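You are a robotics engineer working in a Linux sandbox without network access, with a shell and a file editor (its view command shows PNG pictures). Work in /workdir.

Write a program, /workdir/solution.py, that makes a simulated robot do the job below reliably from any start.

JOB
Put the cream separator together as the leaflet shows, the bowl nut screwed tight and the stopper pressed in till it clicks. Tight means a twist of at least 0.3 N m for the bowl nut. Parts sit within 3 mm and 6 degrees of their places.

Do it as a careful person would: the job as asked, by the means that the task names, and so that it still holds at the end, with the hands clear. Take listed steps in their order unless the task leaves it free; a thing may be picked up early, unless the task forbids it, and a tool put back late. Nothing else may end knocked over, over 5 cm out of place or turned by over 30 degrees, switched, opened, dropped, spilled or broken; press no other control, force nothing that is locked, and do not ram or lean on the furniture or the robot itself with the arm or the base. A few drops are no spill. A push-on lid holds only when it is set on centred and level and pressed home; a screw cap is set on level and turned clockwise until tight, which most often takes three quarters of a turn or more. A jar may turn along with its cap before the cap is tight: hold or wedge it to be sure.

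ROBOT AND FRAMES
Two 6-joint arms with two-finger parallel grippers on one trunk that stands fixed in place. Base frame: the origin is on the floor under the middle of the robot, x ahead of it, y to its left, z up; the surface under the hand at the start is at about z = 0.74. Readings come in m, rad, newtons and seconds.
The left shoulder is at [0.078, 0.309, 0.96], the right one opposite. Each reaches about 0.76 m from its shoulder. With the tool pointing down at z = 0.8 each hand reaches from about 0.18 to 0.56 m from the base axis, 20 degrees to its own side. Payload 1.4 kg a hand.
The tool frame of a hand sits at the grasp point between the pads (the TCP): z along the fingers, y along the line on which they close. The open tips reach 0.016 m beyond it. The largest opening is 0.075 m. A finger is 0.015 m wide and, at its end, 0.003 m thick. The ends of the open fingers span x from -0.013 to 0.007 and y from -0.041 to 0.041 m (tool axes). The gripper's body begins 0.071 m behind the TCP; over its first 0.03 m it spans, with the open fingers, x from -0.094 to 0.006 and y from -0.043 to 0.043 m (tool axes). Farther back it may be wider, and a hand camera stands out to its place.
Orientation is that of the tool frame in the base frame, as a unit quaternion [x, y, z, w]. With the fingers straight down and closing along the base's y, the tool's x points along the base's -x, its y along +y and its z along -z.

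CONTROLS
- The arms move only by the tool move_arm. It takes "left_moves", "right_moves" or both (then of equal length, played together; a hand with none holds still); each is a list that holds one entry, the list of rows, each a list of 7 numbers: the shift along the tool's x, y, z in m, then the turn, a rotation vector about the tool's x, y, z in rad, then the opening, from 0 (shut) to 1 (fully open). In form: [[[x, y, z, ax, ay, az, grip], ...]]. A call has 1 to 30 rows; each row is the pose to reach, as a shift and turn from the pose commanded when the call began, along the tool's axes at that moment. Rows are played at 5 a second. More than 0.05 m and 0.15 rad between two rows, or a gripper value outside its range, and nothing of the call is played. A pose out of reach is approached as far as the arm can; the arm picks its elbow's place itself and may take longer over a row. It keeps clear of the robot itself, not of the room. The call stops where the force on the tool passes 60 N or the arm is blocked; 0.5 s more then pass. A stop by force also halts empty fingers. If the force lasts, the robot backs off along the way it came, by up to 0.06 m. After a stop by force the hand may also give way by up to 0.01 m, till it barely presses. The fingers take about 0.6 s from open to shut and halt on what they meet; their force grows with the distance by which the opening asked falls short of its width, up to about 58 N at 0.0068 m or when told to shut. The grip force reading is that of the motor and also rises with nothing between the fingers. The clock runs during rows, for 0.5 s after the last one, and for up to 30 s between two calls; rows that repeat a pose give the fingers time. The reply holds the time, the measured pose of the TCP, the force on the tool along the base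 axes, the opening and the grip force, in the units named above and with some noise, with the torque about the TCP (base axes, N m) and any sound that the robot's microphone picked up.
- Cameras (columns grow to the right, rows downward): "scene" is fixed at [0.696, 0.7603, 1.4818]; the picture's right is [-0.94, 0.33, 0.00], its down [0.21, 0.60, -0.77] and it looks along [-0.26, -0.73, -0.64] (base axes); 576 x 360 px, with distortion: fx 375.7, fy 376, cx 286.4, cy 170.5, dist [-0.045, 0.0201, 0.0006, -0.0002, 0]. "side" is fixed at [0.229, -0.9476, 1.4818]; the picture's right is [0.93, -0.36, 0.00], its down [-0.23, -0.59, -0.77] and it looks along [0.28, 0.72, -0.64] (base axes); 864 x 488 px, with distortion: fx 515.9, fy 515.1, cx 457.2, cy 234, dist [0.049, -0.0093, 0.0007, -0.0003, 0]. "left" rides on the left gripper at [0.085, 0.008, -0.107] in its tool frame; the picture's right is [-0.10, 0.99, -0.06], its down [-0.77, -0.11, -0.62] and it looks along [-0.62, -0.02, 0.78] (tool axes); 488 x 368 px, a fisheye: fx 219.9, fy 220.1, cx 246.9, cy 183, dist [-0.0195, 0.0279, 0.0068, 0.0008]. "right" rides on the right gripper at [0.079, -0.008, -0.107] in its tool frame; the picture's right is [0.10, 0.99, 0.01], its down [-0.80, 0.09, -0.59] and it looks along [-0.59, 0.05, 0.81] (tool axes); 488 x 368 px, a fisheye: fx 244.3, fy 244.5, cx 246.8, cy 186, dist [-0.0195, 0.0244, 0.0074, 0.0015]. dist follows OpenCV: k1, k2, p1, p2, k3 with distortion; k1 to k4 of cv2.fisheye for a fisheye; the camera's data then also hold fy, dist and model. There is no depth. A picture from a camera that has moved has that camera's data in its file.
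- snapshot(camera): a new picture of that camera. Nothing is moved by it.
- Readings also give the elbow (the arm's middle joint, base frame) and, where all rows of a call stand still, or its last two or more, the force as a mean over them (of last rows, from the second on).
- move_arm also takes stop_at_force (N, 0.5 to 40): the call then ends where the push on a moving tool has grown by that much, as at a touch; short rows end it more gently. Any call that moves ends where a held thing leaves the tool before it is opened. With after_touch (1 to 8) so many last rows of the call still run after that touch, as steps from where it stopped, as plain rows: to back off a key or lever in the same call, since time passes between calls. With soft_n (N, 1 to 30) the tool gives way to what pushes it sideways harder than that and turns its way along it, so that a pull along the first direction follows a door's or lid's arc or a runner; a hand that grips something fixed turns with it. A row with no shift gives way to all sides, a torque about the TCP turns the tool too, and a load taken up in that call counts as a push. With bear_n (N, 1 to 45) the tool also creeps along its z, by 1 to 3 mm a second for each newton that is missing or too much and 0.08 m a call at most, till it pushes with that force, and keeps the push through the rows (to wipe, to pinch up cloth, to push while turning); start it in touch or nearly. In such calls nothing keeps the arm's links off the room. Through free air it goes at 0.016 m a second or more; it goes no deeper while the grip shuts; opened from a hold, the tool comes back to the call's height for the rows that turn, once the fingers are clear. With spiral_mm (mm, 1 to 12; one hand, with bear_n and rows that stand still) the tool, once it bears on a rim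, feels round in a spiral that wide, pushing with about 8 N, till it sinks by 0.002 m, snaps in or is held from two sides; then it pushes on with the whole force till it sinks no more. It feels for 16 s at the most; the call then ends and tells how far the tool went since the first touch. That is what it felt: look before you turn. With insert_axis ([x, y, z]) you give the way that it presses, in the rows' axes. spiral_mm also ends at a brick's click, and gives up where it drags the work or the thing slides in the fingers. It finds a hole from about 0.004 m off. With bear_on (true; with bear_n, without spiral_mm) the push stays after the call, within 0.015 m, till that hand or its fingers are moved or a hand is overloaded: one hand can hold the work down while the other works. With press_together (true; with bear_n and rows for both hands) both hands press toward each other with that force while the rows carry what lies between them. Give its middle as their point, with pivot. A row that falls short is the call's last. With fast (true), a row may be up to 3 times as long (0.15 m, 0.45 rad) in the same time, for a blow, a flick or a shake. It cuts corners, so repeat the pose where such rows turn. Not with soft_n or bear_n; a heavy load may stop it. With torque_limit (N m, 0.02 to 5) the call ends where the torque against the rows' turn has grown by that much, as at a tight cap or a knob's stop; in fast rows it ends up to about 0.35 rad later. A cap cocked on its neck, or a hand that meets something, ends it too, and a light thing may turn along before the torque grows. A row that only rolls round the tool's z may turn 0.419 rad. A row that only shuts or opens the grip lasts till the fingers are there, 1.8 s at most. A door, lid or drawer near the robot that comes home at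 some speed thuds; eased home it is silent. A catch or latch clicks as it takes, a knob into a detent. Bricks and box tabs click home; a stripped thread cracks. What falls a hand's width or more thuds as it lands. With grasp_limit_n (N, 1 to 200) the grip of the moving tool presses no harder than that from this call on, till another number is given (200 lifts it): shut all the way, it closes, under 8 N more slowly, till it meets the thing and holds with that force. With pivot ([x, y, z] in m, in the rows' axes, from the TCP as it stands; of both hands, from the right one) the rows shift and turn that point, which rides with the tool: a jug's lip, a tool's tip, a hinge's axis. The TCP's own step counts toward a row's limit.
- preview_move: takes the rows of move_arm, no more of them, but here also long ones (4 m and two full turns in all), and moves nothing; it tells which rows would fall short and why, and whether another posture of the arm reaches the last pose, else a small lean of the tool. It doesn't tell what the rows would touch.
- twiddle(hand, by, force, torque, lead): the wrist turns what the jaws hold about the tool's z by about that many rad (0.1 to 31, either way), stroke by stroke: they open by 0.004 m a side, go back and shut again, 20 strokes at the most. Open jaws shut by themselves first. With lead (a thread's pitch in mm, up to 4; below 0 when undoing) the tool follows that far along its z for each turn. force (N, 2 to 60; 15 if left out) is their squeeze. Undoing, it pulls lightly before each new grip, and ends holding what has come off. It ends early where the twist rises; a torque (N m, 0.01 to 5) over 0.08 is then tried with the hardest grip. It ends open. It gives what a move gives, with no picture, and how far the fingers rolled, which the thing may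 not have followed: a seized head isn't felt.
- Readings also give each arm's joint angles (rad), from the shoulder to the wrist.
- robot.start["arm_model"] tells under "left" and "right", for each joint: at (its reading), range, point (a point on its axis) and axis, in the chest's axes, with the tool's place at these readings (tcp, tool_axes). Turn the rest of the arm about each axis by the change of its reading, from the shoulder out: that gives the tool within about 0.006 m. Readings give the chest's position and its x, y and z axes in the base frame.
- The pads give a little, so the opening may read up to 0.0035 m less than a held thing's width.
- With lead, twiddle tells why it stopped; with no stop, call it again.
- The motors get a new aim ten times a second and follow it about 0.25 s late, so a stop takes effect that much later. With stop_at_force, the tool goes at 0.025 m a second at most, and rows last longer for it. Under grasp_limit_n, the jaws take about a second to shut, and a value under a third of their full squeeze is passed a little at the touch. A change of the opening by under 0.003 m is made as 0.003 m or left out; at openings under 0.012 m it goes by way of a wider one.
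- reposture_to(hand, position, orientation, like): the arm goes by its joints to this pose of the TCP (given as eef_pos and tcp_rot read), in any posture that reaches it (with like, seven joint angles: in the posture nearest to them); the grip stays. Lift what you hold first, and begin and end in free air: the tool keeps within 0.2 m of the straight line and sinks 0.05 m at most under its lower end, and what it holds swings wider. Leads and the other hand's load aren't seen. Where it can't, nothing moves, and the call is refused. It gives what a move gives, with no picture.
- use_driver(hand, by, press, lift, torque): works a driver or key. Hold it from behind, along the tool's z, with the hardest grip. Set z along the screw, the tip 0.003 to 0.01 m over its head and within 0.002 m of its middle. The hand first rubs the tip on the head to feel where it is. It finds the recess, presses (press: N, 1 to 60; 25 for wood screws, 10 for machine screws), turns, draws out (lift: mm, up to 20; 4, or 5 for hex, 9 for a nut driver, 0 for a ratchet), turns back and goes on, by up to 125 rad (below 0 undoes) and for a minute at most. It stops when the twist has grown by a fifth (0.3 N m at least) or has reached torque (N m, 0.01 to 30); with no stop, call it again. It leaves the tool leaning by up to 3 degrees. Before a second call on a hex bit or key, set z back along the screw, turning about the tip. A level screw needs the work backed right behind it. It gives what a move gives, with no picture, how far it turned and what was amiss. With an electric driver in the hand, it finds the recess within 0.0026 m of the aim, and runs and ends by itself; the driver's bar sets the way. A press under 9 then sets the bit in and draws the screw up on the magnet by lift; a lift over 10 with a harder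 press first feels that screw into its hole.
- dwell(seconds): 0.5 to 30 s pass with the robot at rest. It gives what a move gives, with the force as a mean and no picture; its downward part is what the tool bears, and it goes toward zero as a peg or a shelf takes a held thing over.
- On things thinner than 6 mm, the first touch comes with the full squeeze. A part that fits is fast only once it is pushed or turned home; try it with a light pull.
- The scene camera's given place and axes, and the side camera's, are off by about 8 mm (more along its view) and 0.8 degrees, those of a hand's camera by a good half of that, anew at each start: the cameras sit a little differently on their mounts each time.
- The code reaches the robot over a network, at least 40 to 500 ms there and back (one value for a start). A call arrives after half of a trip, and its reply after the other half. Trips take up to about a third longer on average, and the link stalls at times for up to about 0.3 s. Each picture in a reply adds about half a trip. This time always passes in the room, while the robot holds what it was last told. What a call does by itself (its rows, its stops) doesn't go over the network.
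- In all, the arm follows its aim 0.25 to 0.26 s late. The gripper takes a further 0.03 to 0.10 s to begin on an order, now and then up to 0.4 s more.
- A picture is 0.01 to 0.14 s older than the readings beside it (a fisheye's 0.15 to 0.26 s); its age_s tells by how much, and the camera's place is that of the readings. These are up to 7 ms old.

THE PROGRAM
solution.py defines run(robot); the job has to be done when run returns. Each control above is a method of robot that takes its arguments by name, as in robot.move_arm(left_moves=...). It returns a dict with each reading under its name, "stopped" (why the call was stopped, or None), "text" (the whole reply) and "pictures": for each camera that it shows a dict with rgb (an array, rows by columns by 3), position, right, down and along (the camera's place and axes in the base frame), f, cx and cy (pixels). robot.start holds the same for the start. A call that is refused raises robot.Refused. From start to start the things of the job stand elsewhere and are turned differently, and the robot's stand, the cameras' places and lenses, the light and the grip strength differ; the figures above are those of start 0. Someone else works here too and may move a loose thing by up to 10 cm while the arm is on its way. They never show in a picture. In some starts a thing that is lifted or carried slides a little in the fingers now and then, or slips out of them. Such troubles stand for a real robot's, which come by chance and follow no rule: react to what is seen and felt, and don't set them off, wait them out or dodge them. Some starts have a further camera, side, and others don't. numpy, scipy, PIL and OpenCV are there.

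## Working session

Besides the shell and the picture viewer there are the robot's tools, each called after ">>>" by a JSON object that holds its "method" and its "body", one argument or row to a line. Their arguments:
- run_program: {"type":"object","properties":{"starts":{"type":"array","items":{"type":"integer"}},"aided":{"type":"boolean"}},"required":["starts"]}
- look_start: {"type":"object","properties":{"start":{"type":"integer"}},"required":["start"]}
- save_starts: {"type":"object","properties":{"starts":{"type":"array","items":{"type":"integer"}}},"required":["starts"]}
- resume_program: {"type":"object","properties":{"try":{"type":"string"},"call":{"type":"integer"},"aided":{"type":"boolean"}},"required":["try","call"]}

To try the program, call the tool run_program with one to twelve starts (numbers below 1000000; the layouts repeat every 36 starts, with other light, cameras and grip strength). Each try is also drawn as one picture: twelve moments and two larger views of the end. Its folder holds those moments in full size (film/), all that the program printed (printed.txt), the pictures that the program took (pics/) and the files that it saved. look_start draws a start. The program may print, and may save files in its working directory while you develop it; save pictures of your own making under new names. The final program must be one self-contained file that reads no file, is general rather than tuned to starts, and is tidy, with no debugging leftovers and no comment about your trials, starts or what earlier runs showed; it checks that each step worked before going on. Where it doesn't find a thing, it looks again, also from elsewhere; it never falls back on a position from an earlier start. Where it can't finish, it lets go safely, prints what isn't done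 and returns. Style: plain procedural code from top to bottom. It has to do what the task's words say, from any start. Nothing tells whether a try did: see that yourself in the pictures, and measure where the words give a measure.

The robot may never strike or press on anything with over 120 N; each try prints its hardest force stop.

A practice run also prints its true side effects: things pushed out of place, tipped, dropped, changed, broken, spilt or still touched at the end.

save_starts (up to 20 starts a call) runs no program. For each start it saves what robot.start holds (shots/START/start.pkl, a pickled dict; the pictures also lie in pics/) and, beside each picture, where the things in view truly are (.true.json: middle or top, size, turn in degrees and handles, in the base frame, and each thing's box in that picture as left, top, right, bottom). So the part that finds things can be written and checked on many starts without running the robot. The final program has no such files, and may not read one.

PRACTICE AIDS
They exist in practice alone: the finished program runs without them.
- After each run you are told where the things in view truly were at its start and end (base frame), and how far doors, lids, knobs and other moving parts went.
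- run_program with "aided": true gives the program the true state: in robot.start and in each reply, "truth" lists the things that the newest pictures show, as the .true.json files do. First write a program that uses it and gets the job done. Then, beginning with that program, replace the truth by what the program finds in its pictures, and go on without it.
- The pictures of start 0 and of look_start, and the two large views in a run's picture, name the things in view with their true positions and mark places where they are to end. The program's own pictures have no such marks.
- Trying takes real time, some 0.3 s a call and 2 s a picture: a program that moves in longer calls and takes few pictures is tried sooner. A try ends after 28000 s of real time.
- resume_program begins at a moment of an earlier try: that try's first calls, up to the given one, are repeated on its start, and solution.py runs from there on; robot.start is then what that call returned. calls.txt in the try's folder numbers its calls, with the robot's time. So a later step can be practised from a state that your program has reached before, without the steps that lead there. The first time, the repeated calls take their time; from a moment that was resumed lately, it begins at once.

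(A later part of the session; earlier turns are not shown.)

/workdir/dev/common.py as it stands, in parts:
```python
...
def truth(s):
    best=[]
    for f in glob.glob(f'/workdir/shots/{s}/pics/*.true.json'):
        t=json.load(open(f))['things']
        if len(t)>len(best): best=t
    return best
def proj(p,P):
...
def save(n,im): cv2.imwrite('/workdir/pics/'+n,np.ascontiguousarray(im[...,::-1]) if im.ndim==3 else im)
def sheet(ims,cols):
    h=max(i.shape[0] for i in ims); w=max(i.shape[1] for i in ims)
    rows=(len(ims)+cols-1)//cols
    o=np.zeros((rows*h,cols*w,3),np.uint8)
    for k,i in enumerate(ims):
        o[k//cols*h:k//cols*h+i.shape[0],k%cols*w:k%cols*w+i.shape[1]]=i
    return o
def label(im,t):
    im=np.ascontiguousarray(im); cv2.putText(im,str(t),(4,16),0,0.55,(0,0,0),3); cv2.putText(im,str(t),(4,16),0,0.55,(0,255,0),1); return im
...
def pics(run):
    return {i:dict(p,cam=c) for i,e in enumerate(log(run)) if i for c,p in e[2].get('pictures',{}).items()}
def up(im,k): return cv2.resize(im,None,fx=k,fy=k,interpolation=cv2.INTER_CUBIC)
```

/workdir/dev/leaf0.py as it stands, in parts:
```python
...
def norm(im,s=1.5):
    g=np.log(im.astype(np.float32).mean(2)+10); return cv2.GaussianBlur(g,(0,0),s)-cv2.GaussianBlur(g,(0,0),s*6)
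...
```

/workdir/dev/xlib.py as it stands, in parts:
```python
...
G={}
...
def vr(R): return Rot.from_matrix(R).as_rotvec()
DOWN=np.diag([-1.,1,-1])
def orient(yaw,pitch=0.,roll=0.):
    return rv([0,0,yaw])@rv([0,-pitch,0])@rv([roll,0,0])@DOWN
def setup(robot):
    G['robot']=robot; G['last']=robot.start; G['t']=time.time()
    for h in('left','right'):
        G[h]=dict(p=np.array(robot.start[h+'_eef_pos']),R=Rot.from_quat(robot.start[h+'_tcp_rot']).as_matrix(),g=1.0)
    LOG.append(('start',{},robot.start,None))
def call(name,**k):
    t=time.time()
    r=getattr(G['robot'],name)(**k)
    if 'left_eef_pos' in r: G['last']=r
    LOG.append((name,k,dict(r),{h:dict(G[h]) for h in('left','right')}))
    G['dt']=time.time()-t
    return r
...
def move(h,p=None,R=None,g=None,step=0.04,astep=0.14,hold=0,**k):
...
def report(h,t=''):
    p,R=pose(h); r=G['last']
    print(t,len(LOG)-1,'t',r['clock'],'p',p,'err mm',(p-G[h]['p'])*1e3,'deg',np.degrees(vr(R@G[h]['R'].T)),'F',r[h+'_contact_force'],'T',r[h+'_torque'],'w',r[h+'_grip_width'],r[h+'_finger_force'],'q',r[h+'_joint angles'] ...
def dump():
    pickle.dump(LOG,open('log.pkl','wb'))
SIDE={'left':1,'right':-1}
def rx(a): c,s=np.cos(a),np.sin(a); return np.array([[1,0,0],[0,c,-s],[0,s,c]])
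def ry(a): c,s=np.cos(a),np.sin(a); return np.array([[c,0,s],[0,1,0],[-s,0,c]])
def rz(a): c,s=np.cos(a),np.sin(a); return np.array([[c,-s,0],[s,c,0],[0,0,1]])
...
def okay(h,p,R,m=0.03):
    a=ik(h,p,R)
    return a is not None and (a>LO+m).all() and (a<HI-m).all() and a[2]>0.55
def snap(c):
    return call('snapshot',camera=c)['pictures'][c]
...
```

View /workdir/pics/a.png

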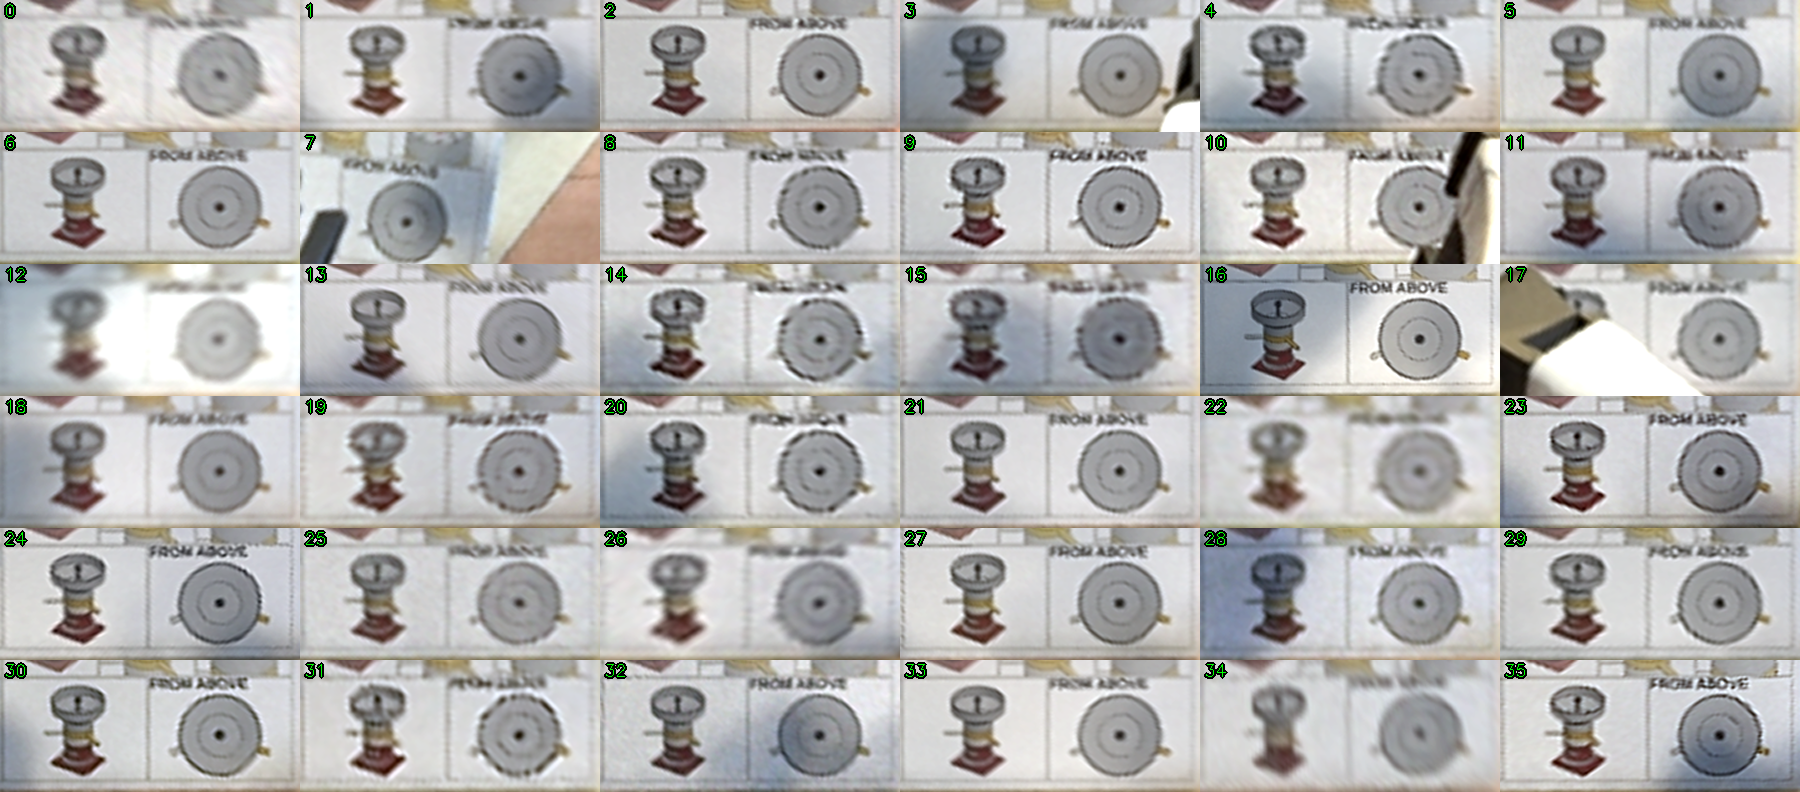

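View /workdir/pics/b.png

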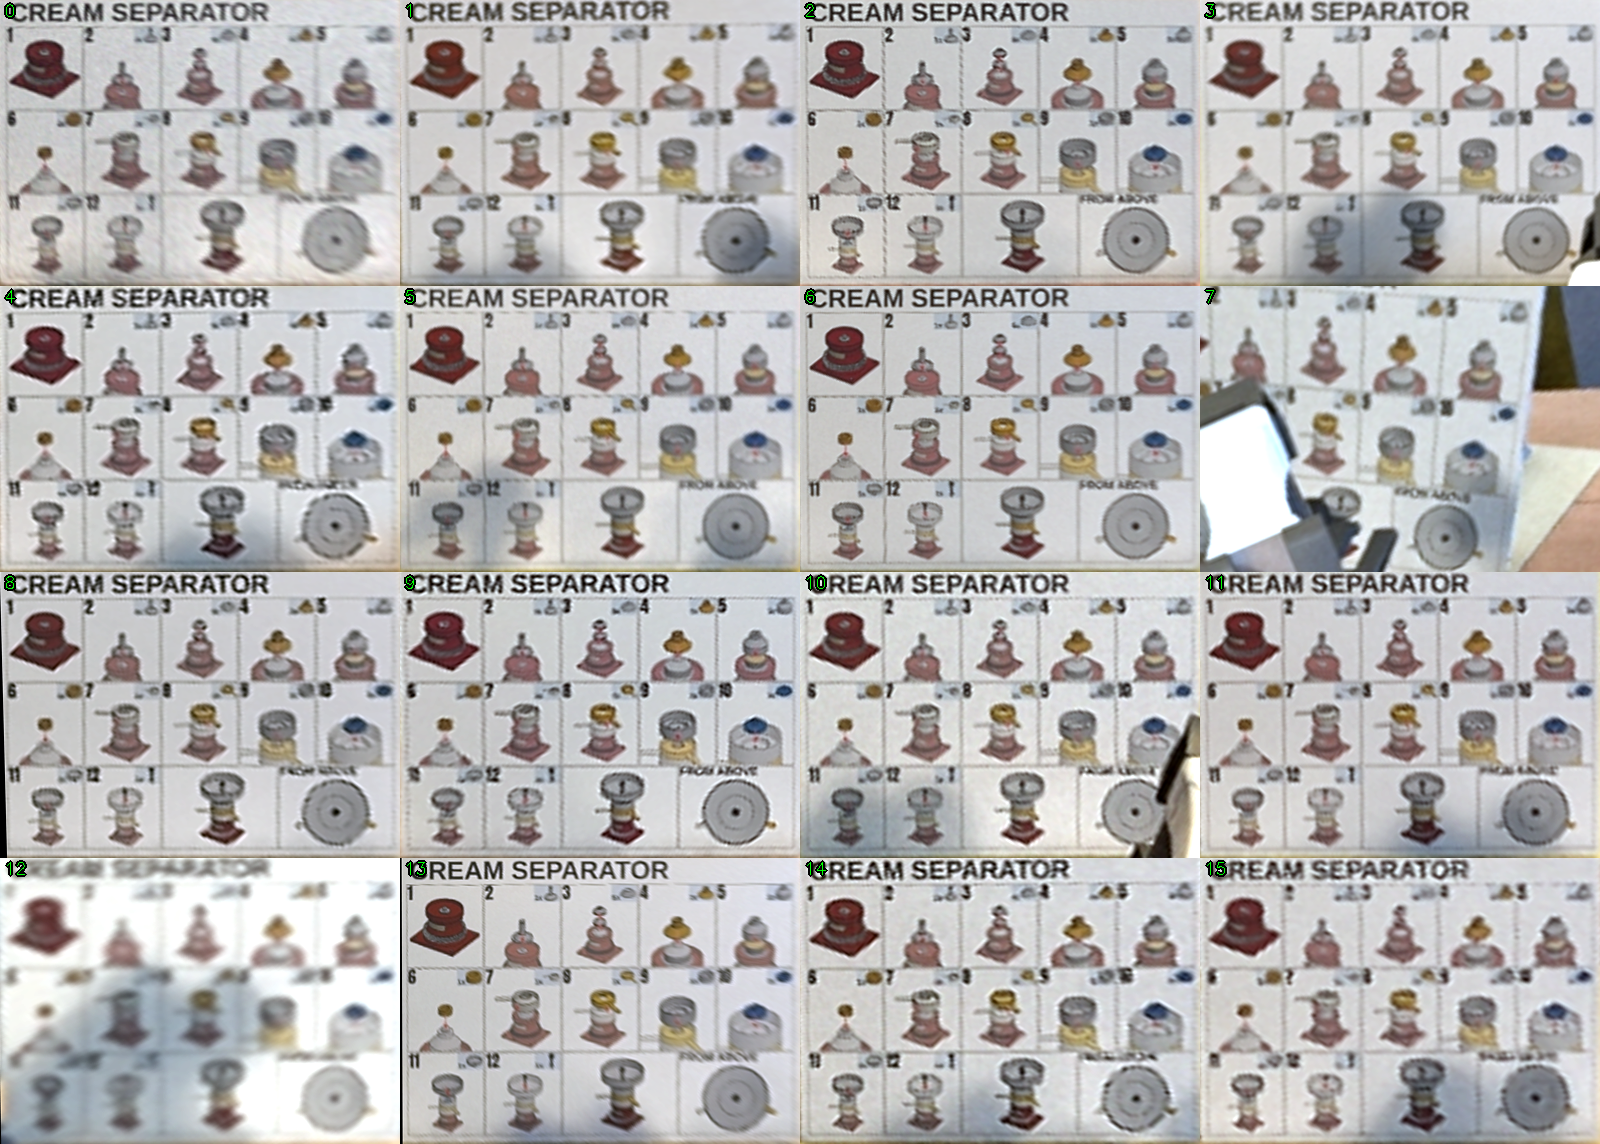

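```bash
cd /workdir/dev; python3 -c "
from common import *
P=pics(5)
ks=[19,25,30,36,41,52,58,63,67,70,76,81]
save('a.png',sheet([label(up(P[k]['rgb'][::-1,::-1][110:,70:-70],1.75),k) for k in ks],3))
"
```

```text
(no output)
```

View /workdir/pics/a.png

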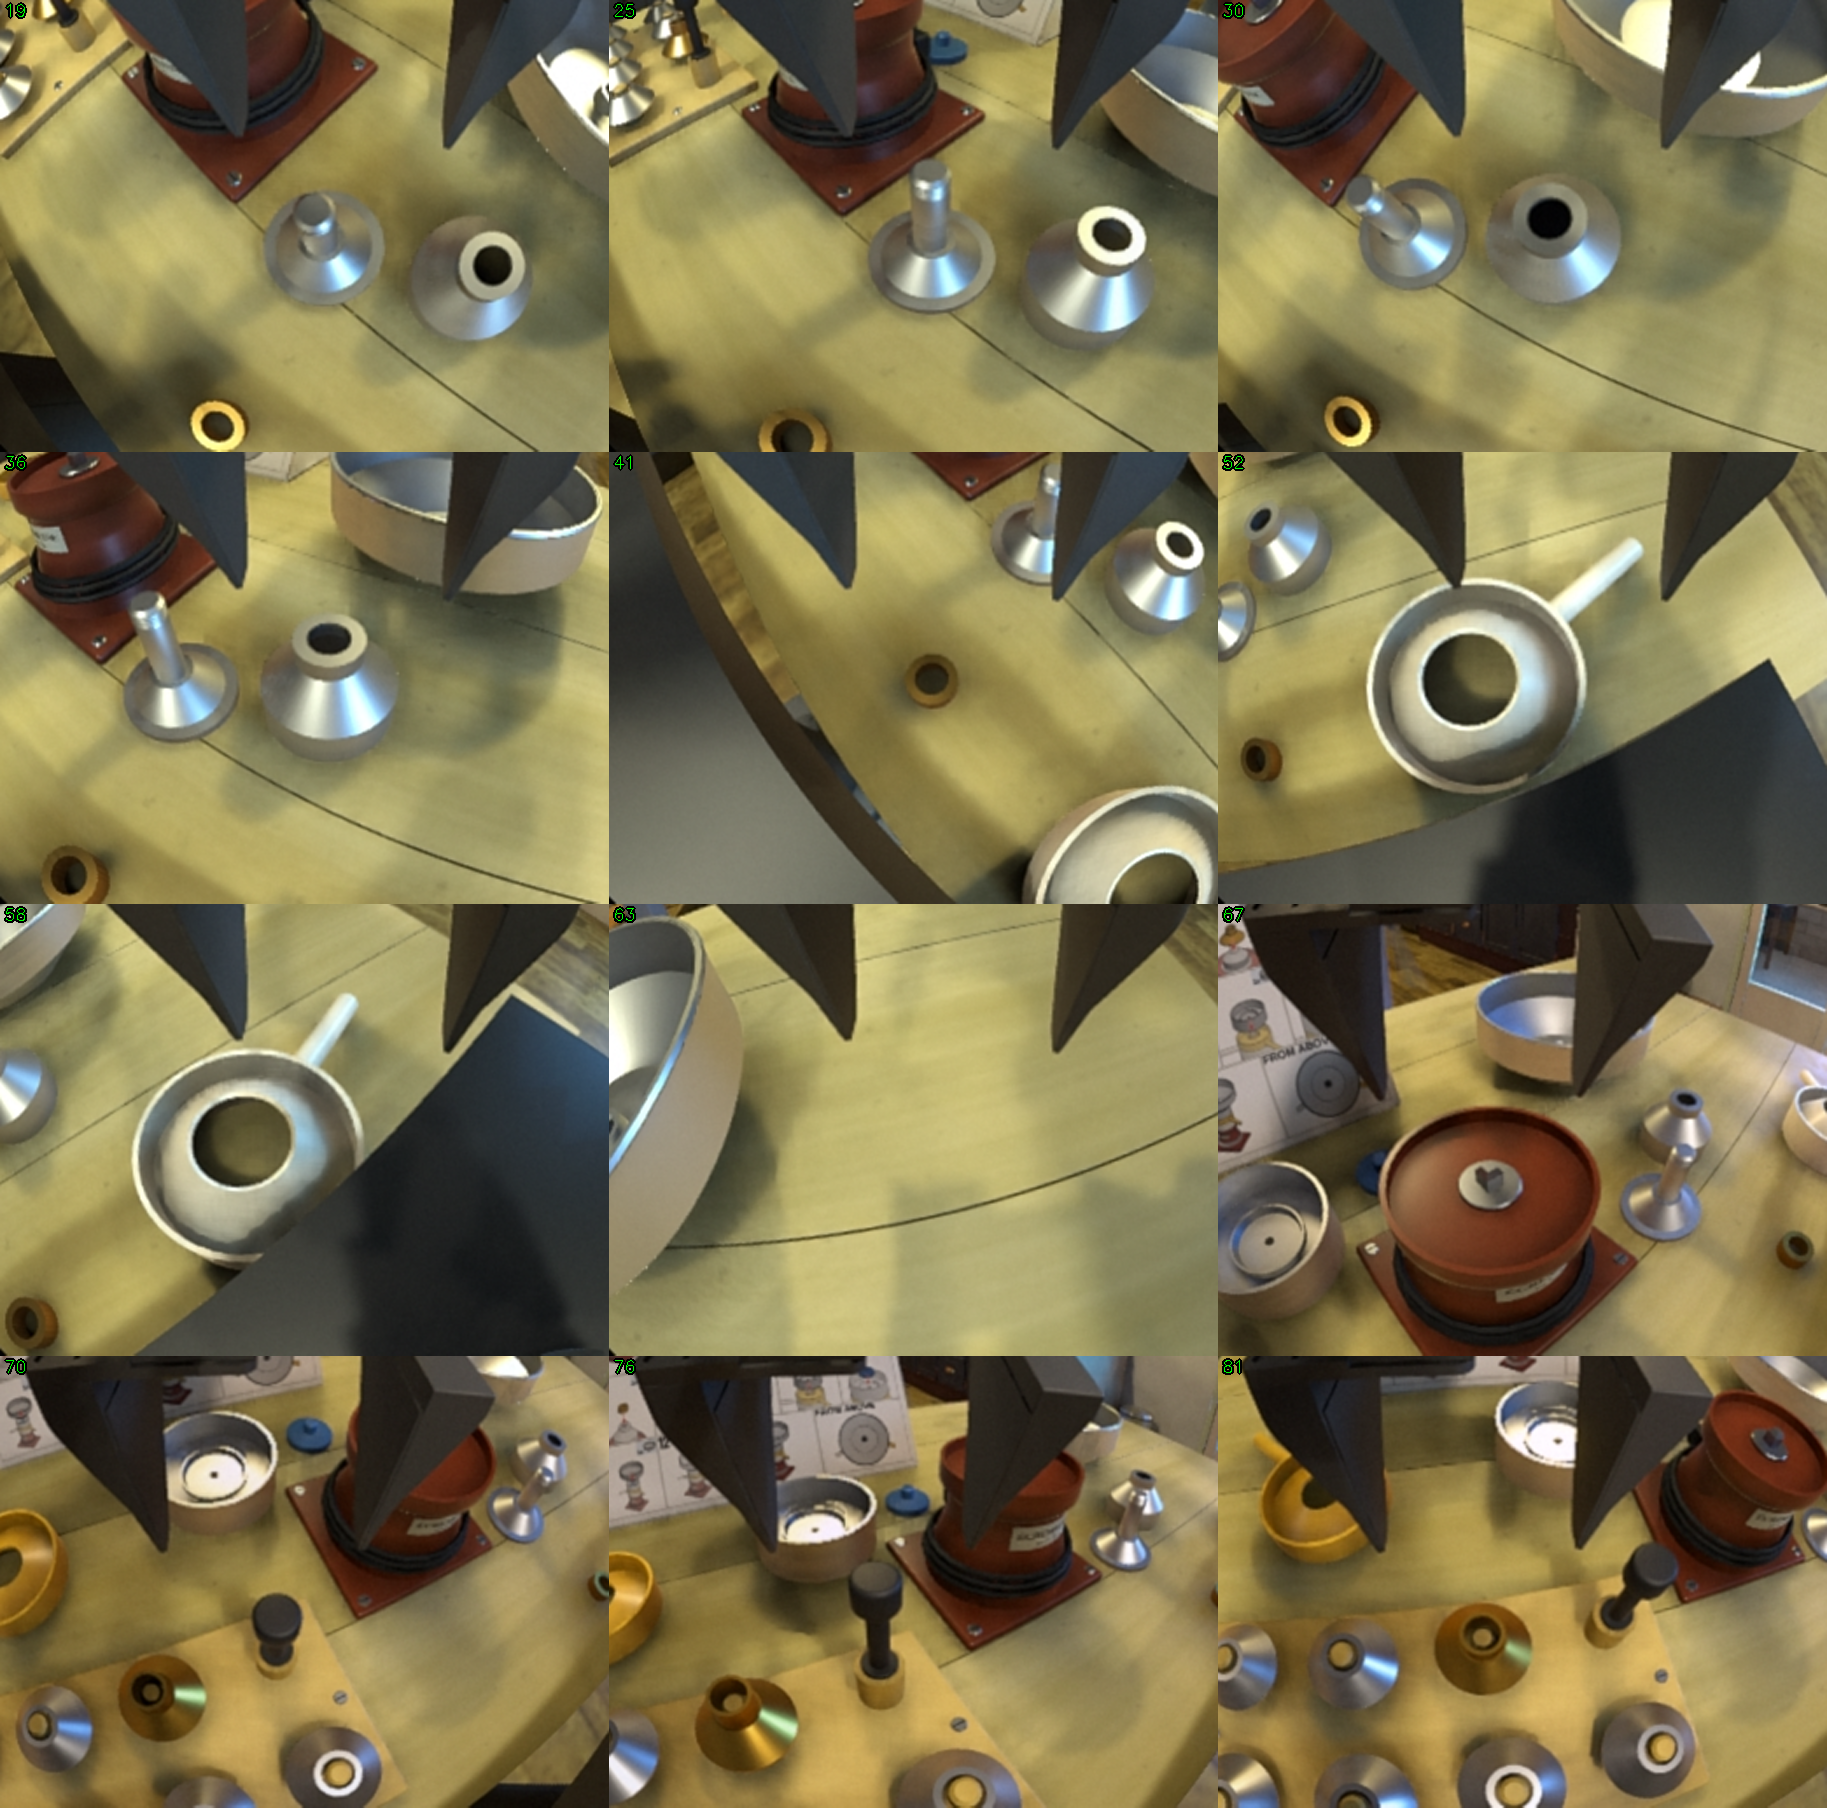

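```bash
cd /workdir/dev; cat > edge.py <<'E'
from common import *
from xlib import rv,vr,rz,rx,ry,canon,fk,DOWN,SIDE
from scipy.spatial.transform import Rotation as Rot
PROF={
'spindle':[(0,0),(34,0),(34,4),(27.5,4),(12,19),(8,19),(8,66.5),(6.8,68),(0,68)],
'disc':[(27.5,0),(29,0),(29,1.5),(13,17),(9,17),(9,15),(12.5,15),(27.5,0)],
'brass':[(27.5,0),(29,0),(29,1.5),(13,17),(11.5,17),(11.5,30),(9,30),(9,15),(12.5,15),(27.5,0)],
'hood':[(31,0),(33.5,0),(33.5,22),(15,43),(15,53),(9,53),(9,43),(31,22),(31,0)],
'nut':[(8.5,0),(14.5,0),(14.5,12),(8.5,12),(8.5,0)],
'float':[(0,0),(24,0),(24,10),(6,10),(6,24),(0,24)],
'stopper':[(0,0),(5,0),(5,14),(8,14),(8,18),(5,18),(5,67),(12,67),(12,81),(10.5,83),(0,83)],
'chamber':[(0,0),(51,0),(51,5),(55,5),(55,46),(52,46),(52,12),(26,12),(26,5),(3,5),(3,0)],
'milk':[(49,0),(51,0),(51,5),(55,5),(55,40),(52,40),(52,15),(40,35),(24,48),(22,48),(49,0)],
'cream':[(49,0),(51,0),(51,5),(55,5),(55,30),(52,30),(52,10),(19,26),(17,26),(49,0)],
'hopper':[(0,0),(51,0),(51,5),(55,5),(100,48),(100,81),(97,81),(97,49),(52,8),(9,8),(9,20),(6,20),(6,0)],
}
NAMES={'bowl spindle':'spindle','cone disc':'disc','brass top disc':'brass','bowl hood':'hood','bowl nut':'nut','blue float':'float','black stopper':'stopper','float chamber':'chamber','white milk spout':'milk','yellow cream spout':'cream','milk hopper':'hopper'}
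HT={'spindle':68,'disc':17,'brass':30,'hood':53,'nut':12,'float':24,'stopper':83,'chamber':46,'milk':48,'cream':30,'hopper':81}
def things(tr):
    s=[t['size'][0] for t in tr if t['name']=='milk hopper'][0]/0.2
    return [(NAMES[t['name']],np.r_[t['centre'][:2],t['foot_top_z'][0]]) for t in tr],s
def hidden(P,o,prof,eps=0.4):
    d=o-P; L=np.linalg.norm(d,axis=1); d=d/L[:,None]
    pr=np.asarray(prof,float); r0,z0=pr[:-1].T; dr,dz=np.diff(pr,axis=0).T
    dz=np.where(abs(dz)<1e-3,1e-3,dz); k=dr/dz
    e=r0+k*(P[:,2:3]-z0); f=k*d[:,2:3]
    a=(d[:,0]**2+d[:,1]**2)[:,None]-f*f; b=(P[:,0]*d[:,0]+P[:,1]*d[:,1])[:,None]-e*f; c=(P[:,0]**2+P[:,1]**2)[:,None]-e*e
    D=b*b-a*c; q=np.sqrt(np.maximum(D,0)); out=np.zeros(len(P),bool)
    for sg in(-1,1):
        t=(-b+sg*q)/(a+1e-15); u=(P[:,2:3]+t*d[:,2:3]-z0)/dz
        out|=((D>0)&(t>eps)&(t<L[:,None])&(u>=0)&(u<=1)).any(1)
    return out
def outline(prof,o,step):
    """points (mm, own frame), tangents, (i, frac, angle)"""
    pr=np.asarray(prof,float); I=[]
    n=len(pr)-(tuple(pr[0])==tuple(pr[-1]))
    for i in range(n):
        if pr[i,0]>0:
            m=int(np.clip(2*np.pi*pr[i,0]/step,10,90)); I.append(np.c_[np.full(m,i),np.zeros(m),np.arange(m)*2*np.pi/m])
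    az=np.arctan2(o[1],o[0]); rho=np.hypot(o[0],o[1])
    for i in range(len(pr)-1):
        dr,dz=pr[i+1]-pr[i]
        if dz>2:
            c=(pr[i,0]+dr/dz*(o[2]-pr[i,1]))/rho
            if abs(c)<0.98:
                m=max(1,int(np.hypot(dr,dz)/step*0.8))
                for sg in(-1,1): I.append(np.c_[np.full(m,i),(np.arange(m)+.5)/m,np.full(m,az+sg*np.arccos(c))])
    I=np.vstack(I); P,T=points(pr,I)
    Q=P.copy(); sil=I[:,1]>0; Q[sil,:2]*=1.01
    ok=~hidden(Q,o,pr)
    return P[ok],T[ok],I[ok]
def points(pr,I):
    i=I[:,0].astype(int); j=np.minimum(i+1,len(pr)-1); d=pr[j]-pr[i]; q=pr[i]+d*I[:,1:2]; c,s=np.cos(I[:,2]),np.sin(I[:,2])
    P=np.c_[q[:,0]*c,q[:,0]*s,q[:,1]]
    T=np.where(I[:,1:2]>0,np.c_[d[:,0]*c,d[:,0]*s,d[:,1]],np.c_[-s,c,0*c]); T/=np.linalg.norm(T,axis=1)[:,None]
    return P,T
def draw(p,objs,s,k=2,prof=PROF,step=2.5):
    im=up(p['rgb'],k)
    for n,c in objs:
        o=(p['position']-c)/s*1000
        P,T,I=outline(prof[n],o,step*np.linalg.norm(o)/p['f'])
        for u,v in (proj(p,c+P*s/1000)+0.5)*k-0.5:
            if abs(u)<1e4 and abs(v)<1e4: cv2.circle(im,(int(u*16),int(v*16)),9,(255,0,255),-1,cv2.LINE_AA,4)
    return im
E
python3 -c "
from edge import *
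P=pics(5); O,s=things(truth(3))
ks=[19,21,25,70,74,76]
save('a.png',sheet([label(draw(P[k],O,s)[::-1,::-1][200:,50:-50],k) for k in ks],2))
"
```

```text
(no output)
```

View /workdir/pics/a.png

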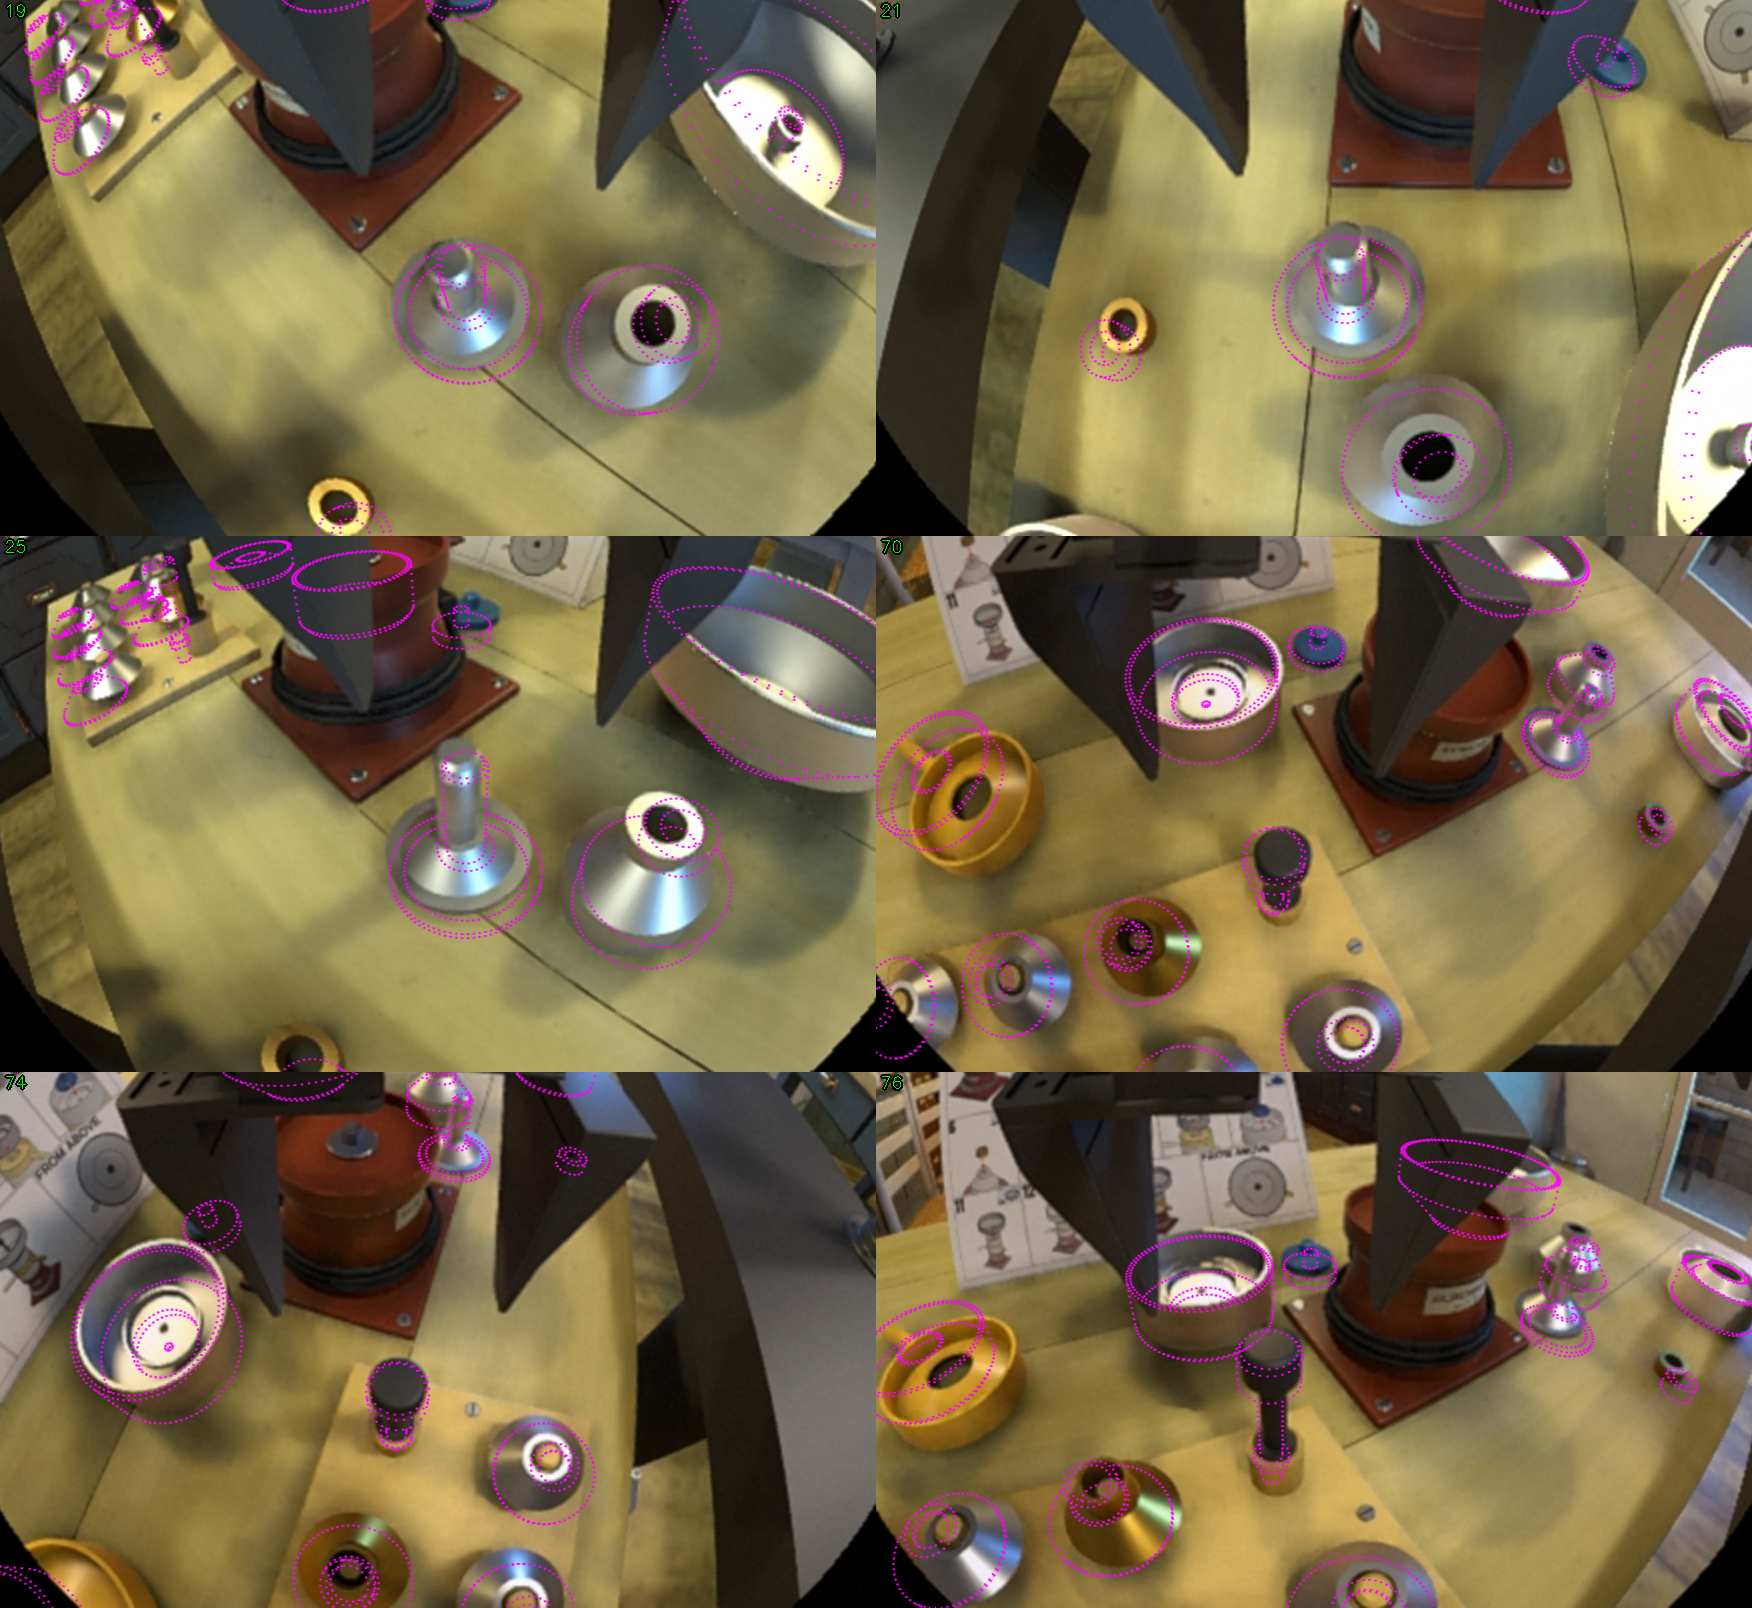

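```bash
cd /workdir/dev; cat >> xlib.py <<'E'
def free(h,p,R):
    c=G[h]; d=c['R'].T@(np.array(p)-c['p']); a=vr(c['R'].T@R)
    r=call('preview_move',**{h+'_moves':[[list(map(float,np.r_[d*i/6,a*i/6,c['g']])) for i in range(1,7)]]})
    G['ptext']=r['text']
    return 'fall short' not in r['text']
E
cat > x3.py <<'E'
def run(robot):
    setup(robot)
    T={t['name']:t for t in robot.start['truth']}
    rng=np.random.default_rng(0)
    st=np.array(T['black stopper']['centre'])
    move('right',[0.3,-0.42,1.02],orient(-0.3,0.2))
    move('left',[0.3,0.42,1.02],orient(0.3,0.2))
    for h,C in (('left',st+[0.05,0.08,0]),('right',st+[0.03,-0.3,0])):
        n=0
        while n<45:
            P=np.r_[C[:2]+rng.uniform(-1,1,2)*[0.14,0.2],0.78]
            y=np.arctan2(P[1]-0.3*SIDE[h],P[0]-0.06)
            R=rz(y)@ry(-rng.uniform(0,0.6))@rx(rng.uniform(-.3,.3))@rz(rng.uniform(-1.5,1.5))@DOWN
            d=R@[-np.sin(0.3),0,np.cos(0.3)]
            p=P-rng.uniform(0.2,0.33)*d-R@[0.083,0,-0.107]
            if not okay(h,p,R,0.1) or p[2]<0.9: continue
            if not free(h,p,R): print(p,G['ptext']); continue
            move(h,p,R,hold=1); report(h); snap(h); n+=1
        print(G['ptext'])
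        P=st+([-0.02,0.03,0] if h=='left' else [-0.0,-0.22,0]); P[2]=0.91
        y=np.arctan2(P[1]-0.3*SIDE[h],P[0]-0.06); R=orient(y,0.15)
        move(h,P+[0,0,0.05],R);move(h,P,R,hold=1); report(h,'small'); snap(h)
        for ax in range(3):
            for k in (1,2,4,2,1,0,-1,-2,-4,0):
                move(h,P+rz(y)@np.eye(3)[ax]*k*0.0015,R,hold=1); report(h,'s%d %d'%(ax,k)); snap(h)
        move(h,[0.3,0.42*SIDE[h],1.02],orient(0.3*SIDE[h],0.2))
    dump()
E
cat xlib.py x3.py > ../solution.py
```

```text
(no output)
```

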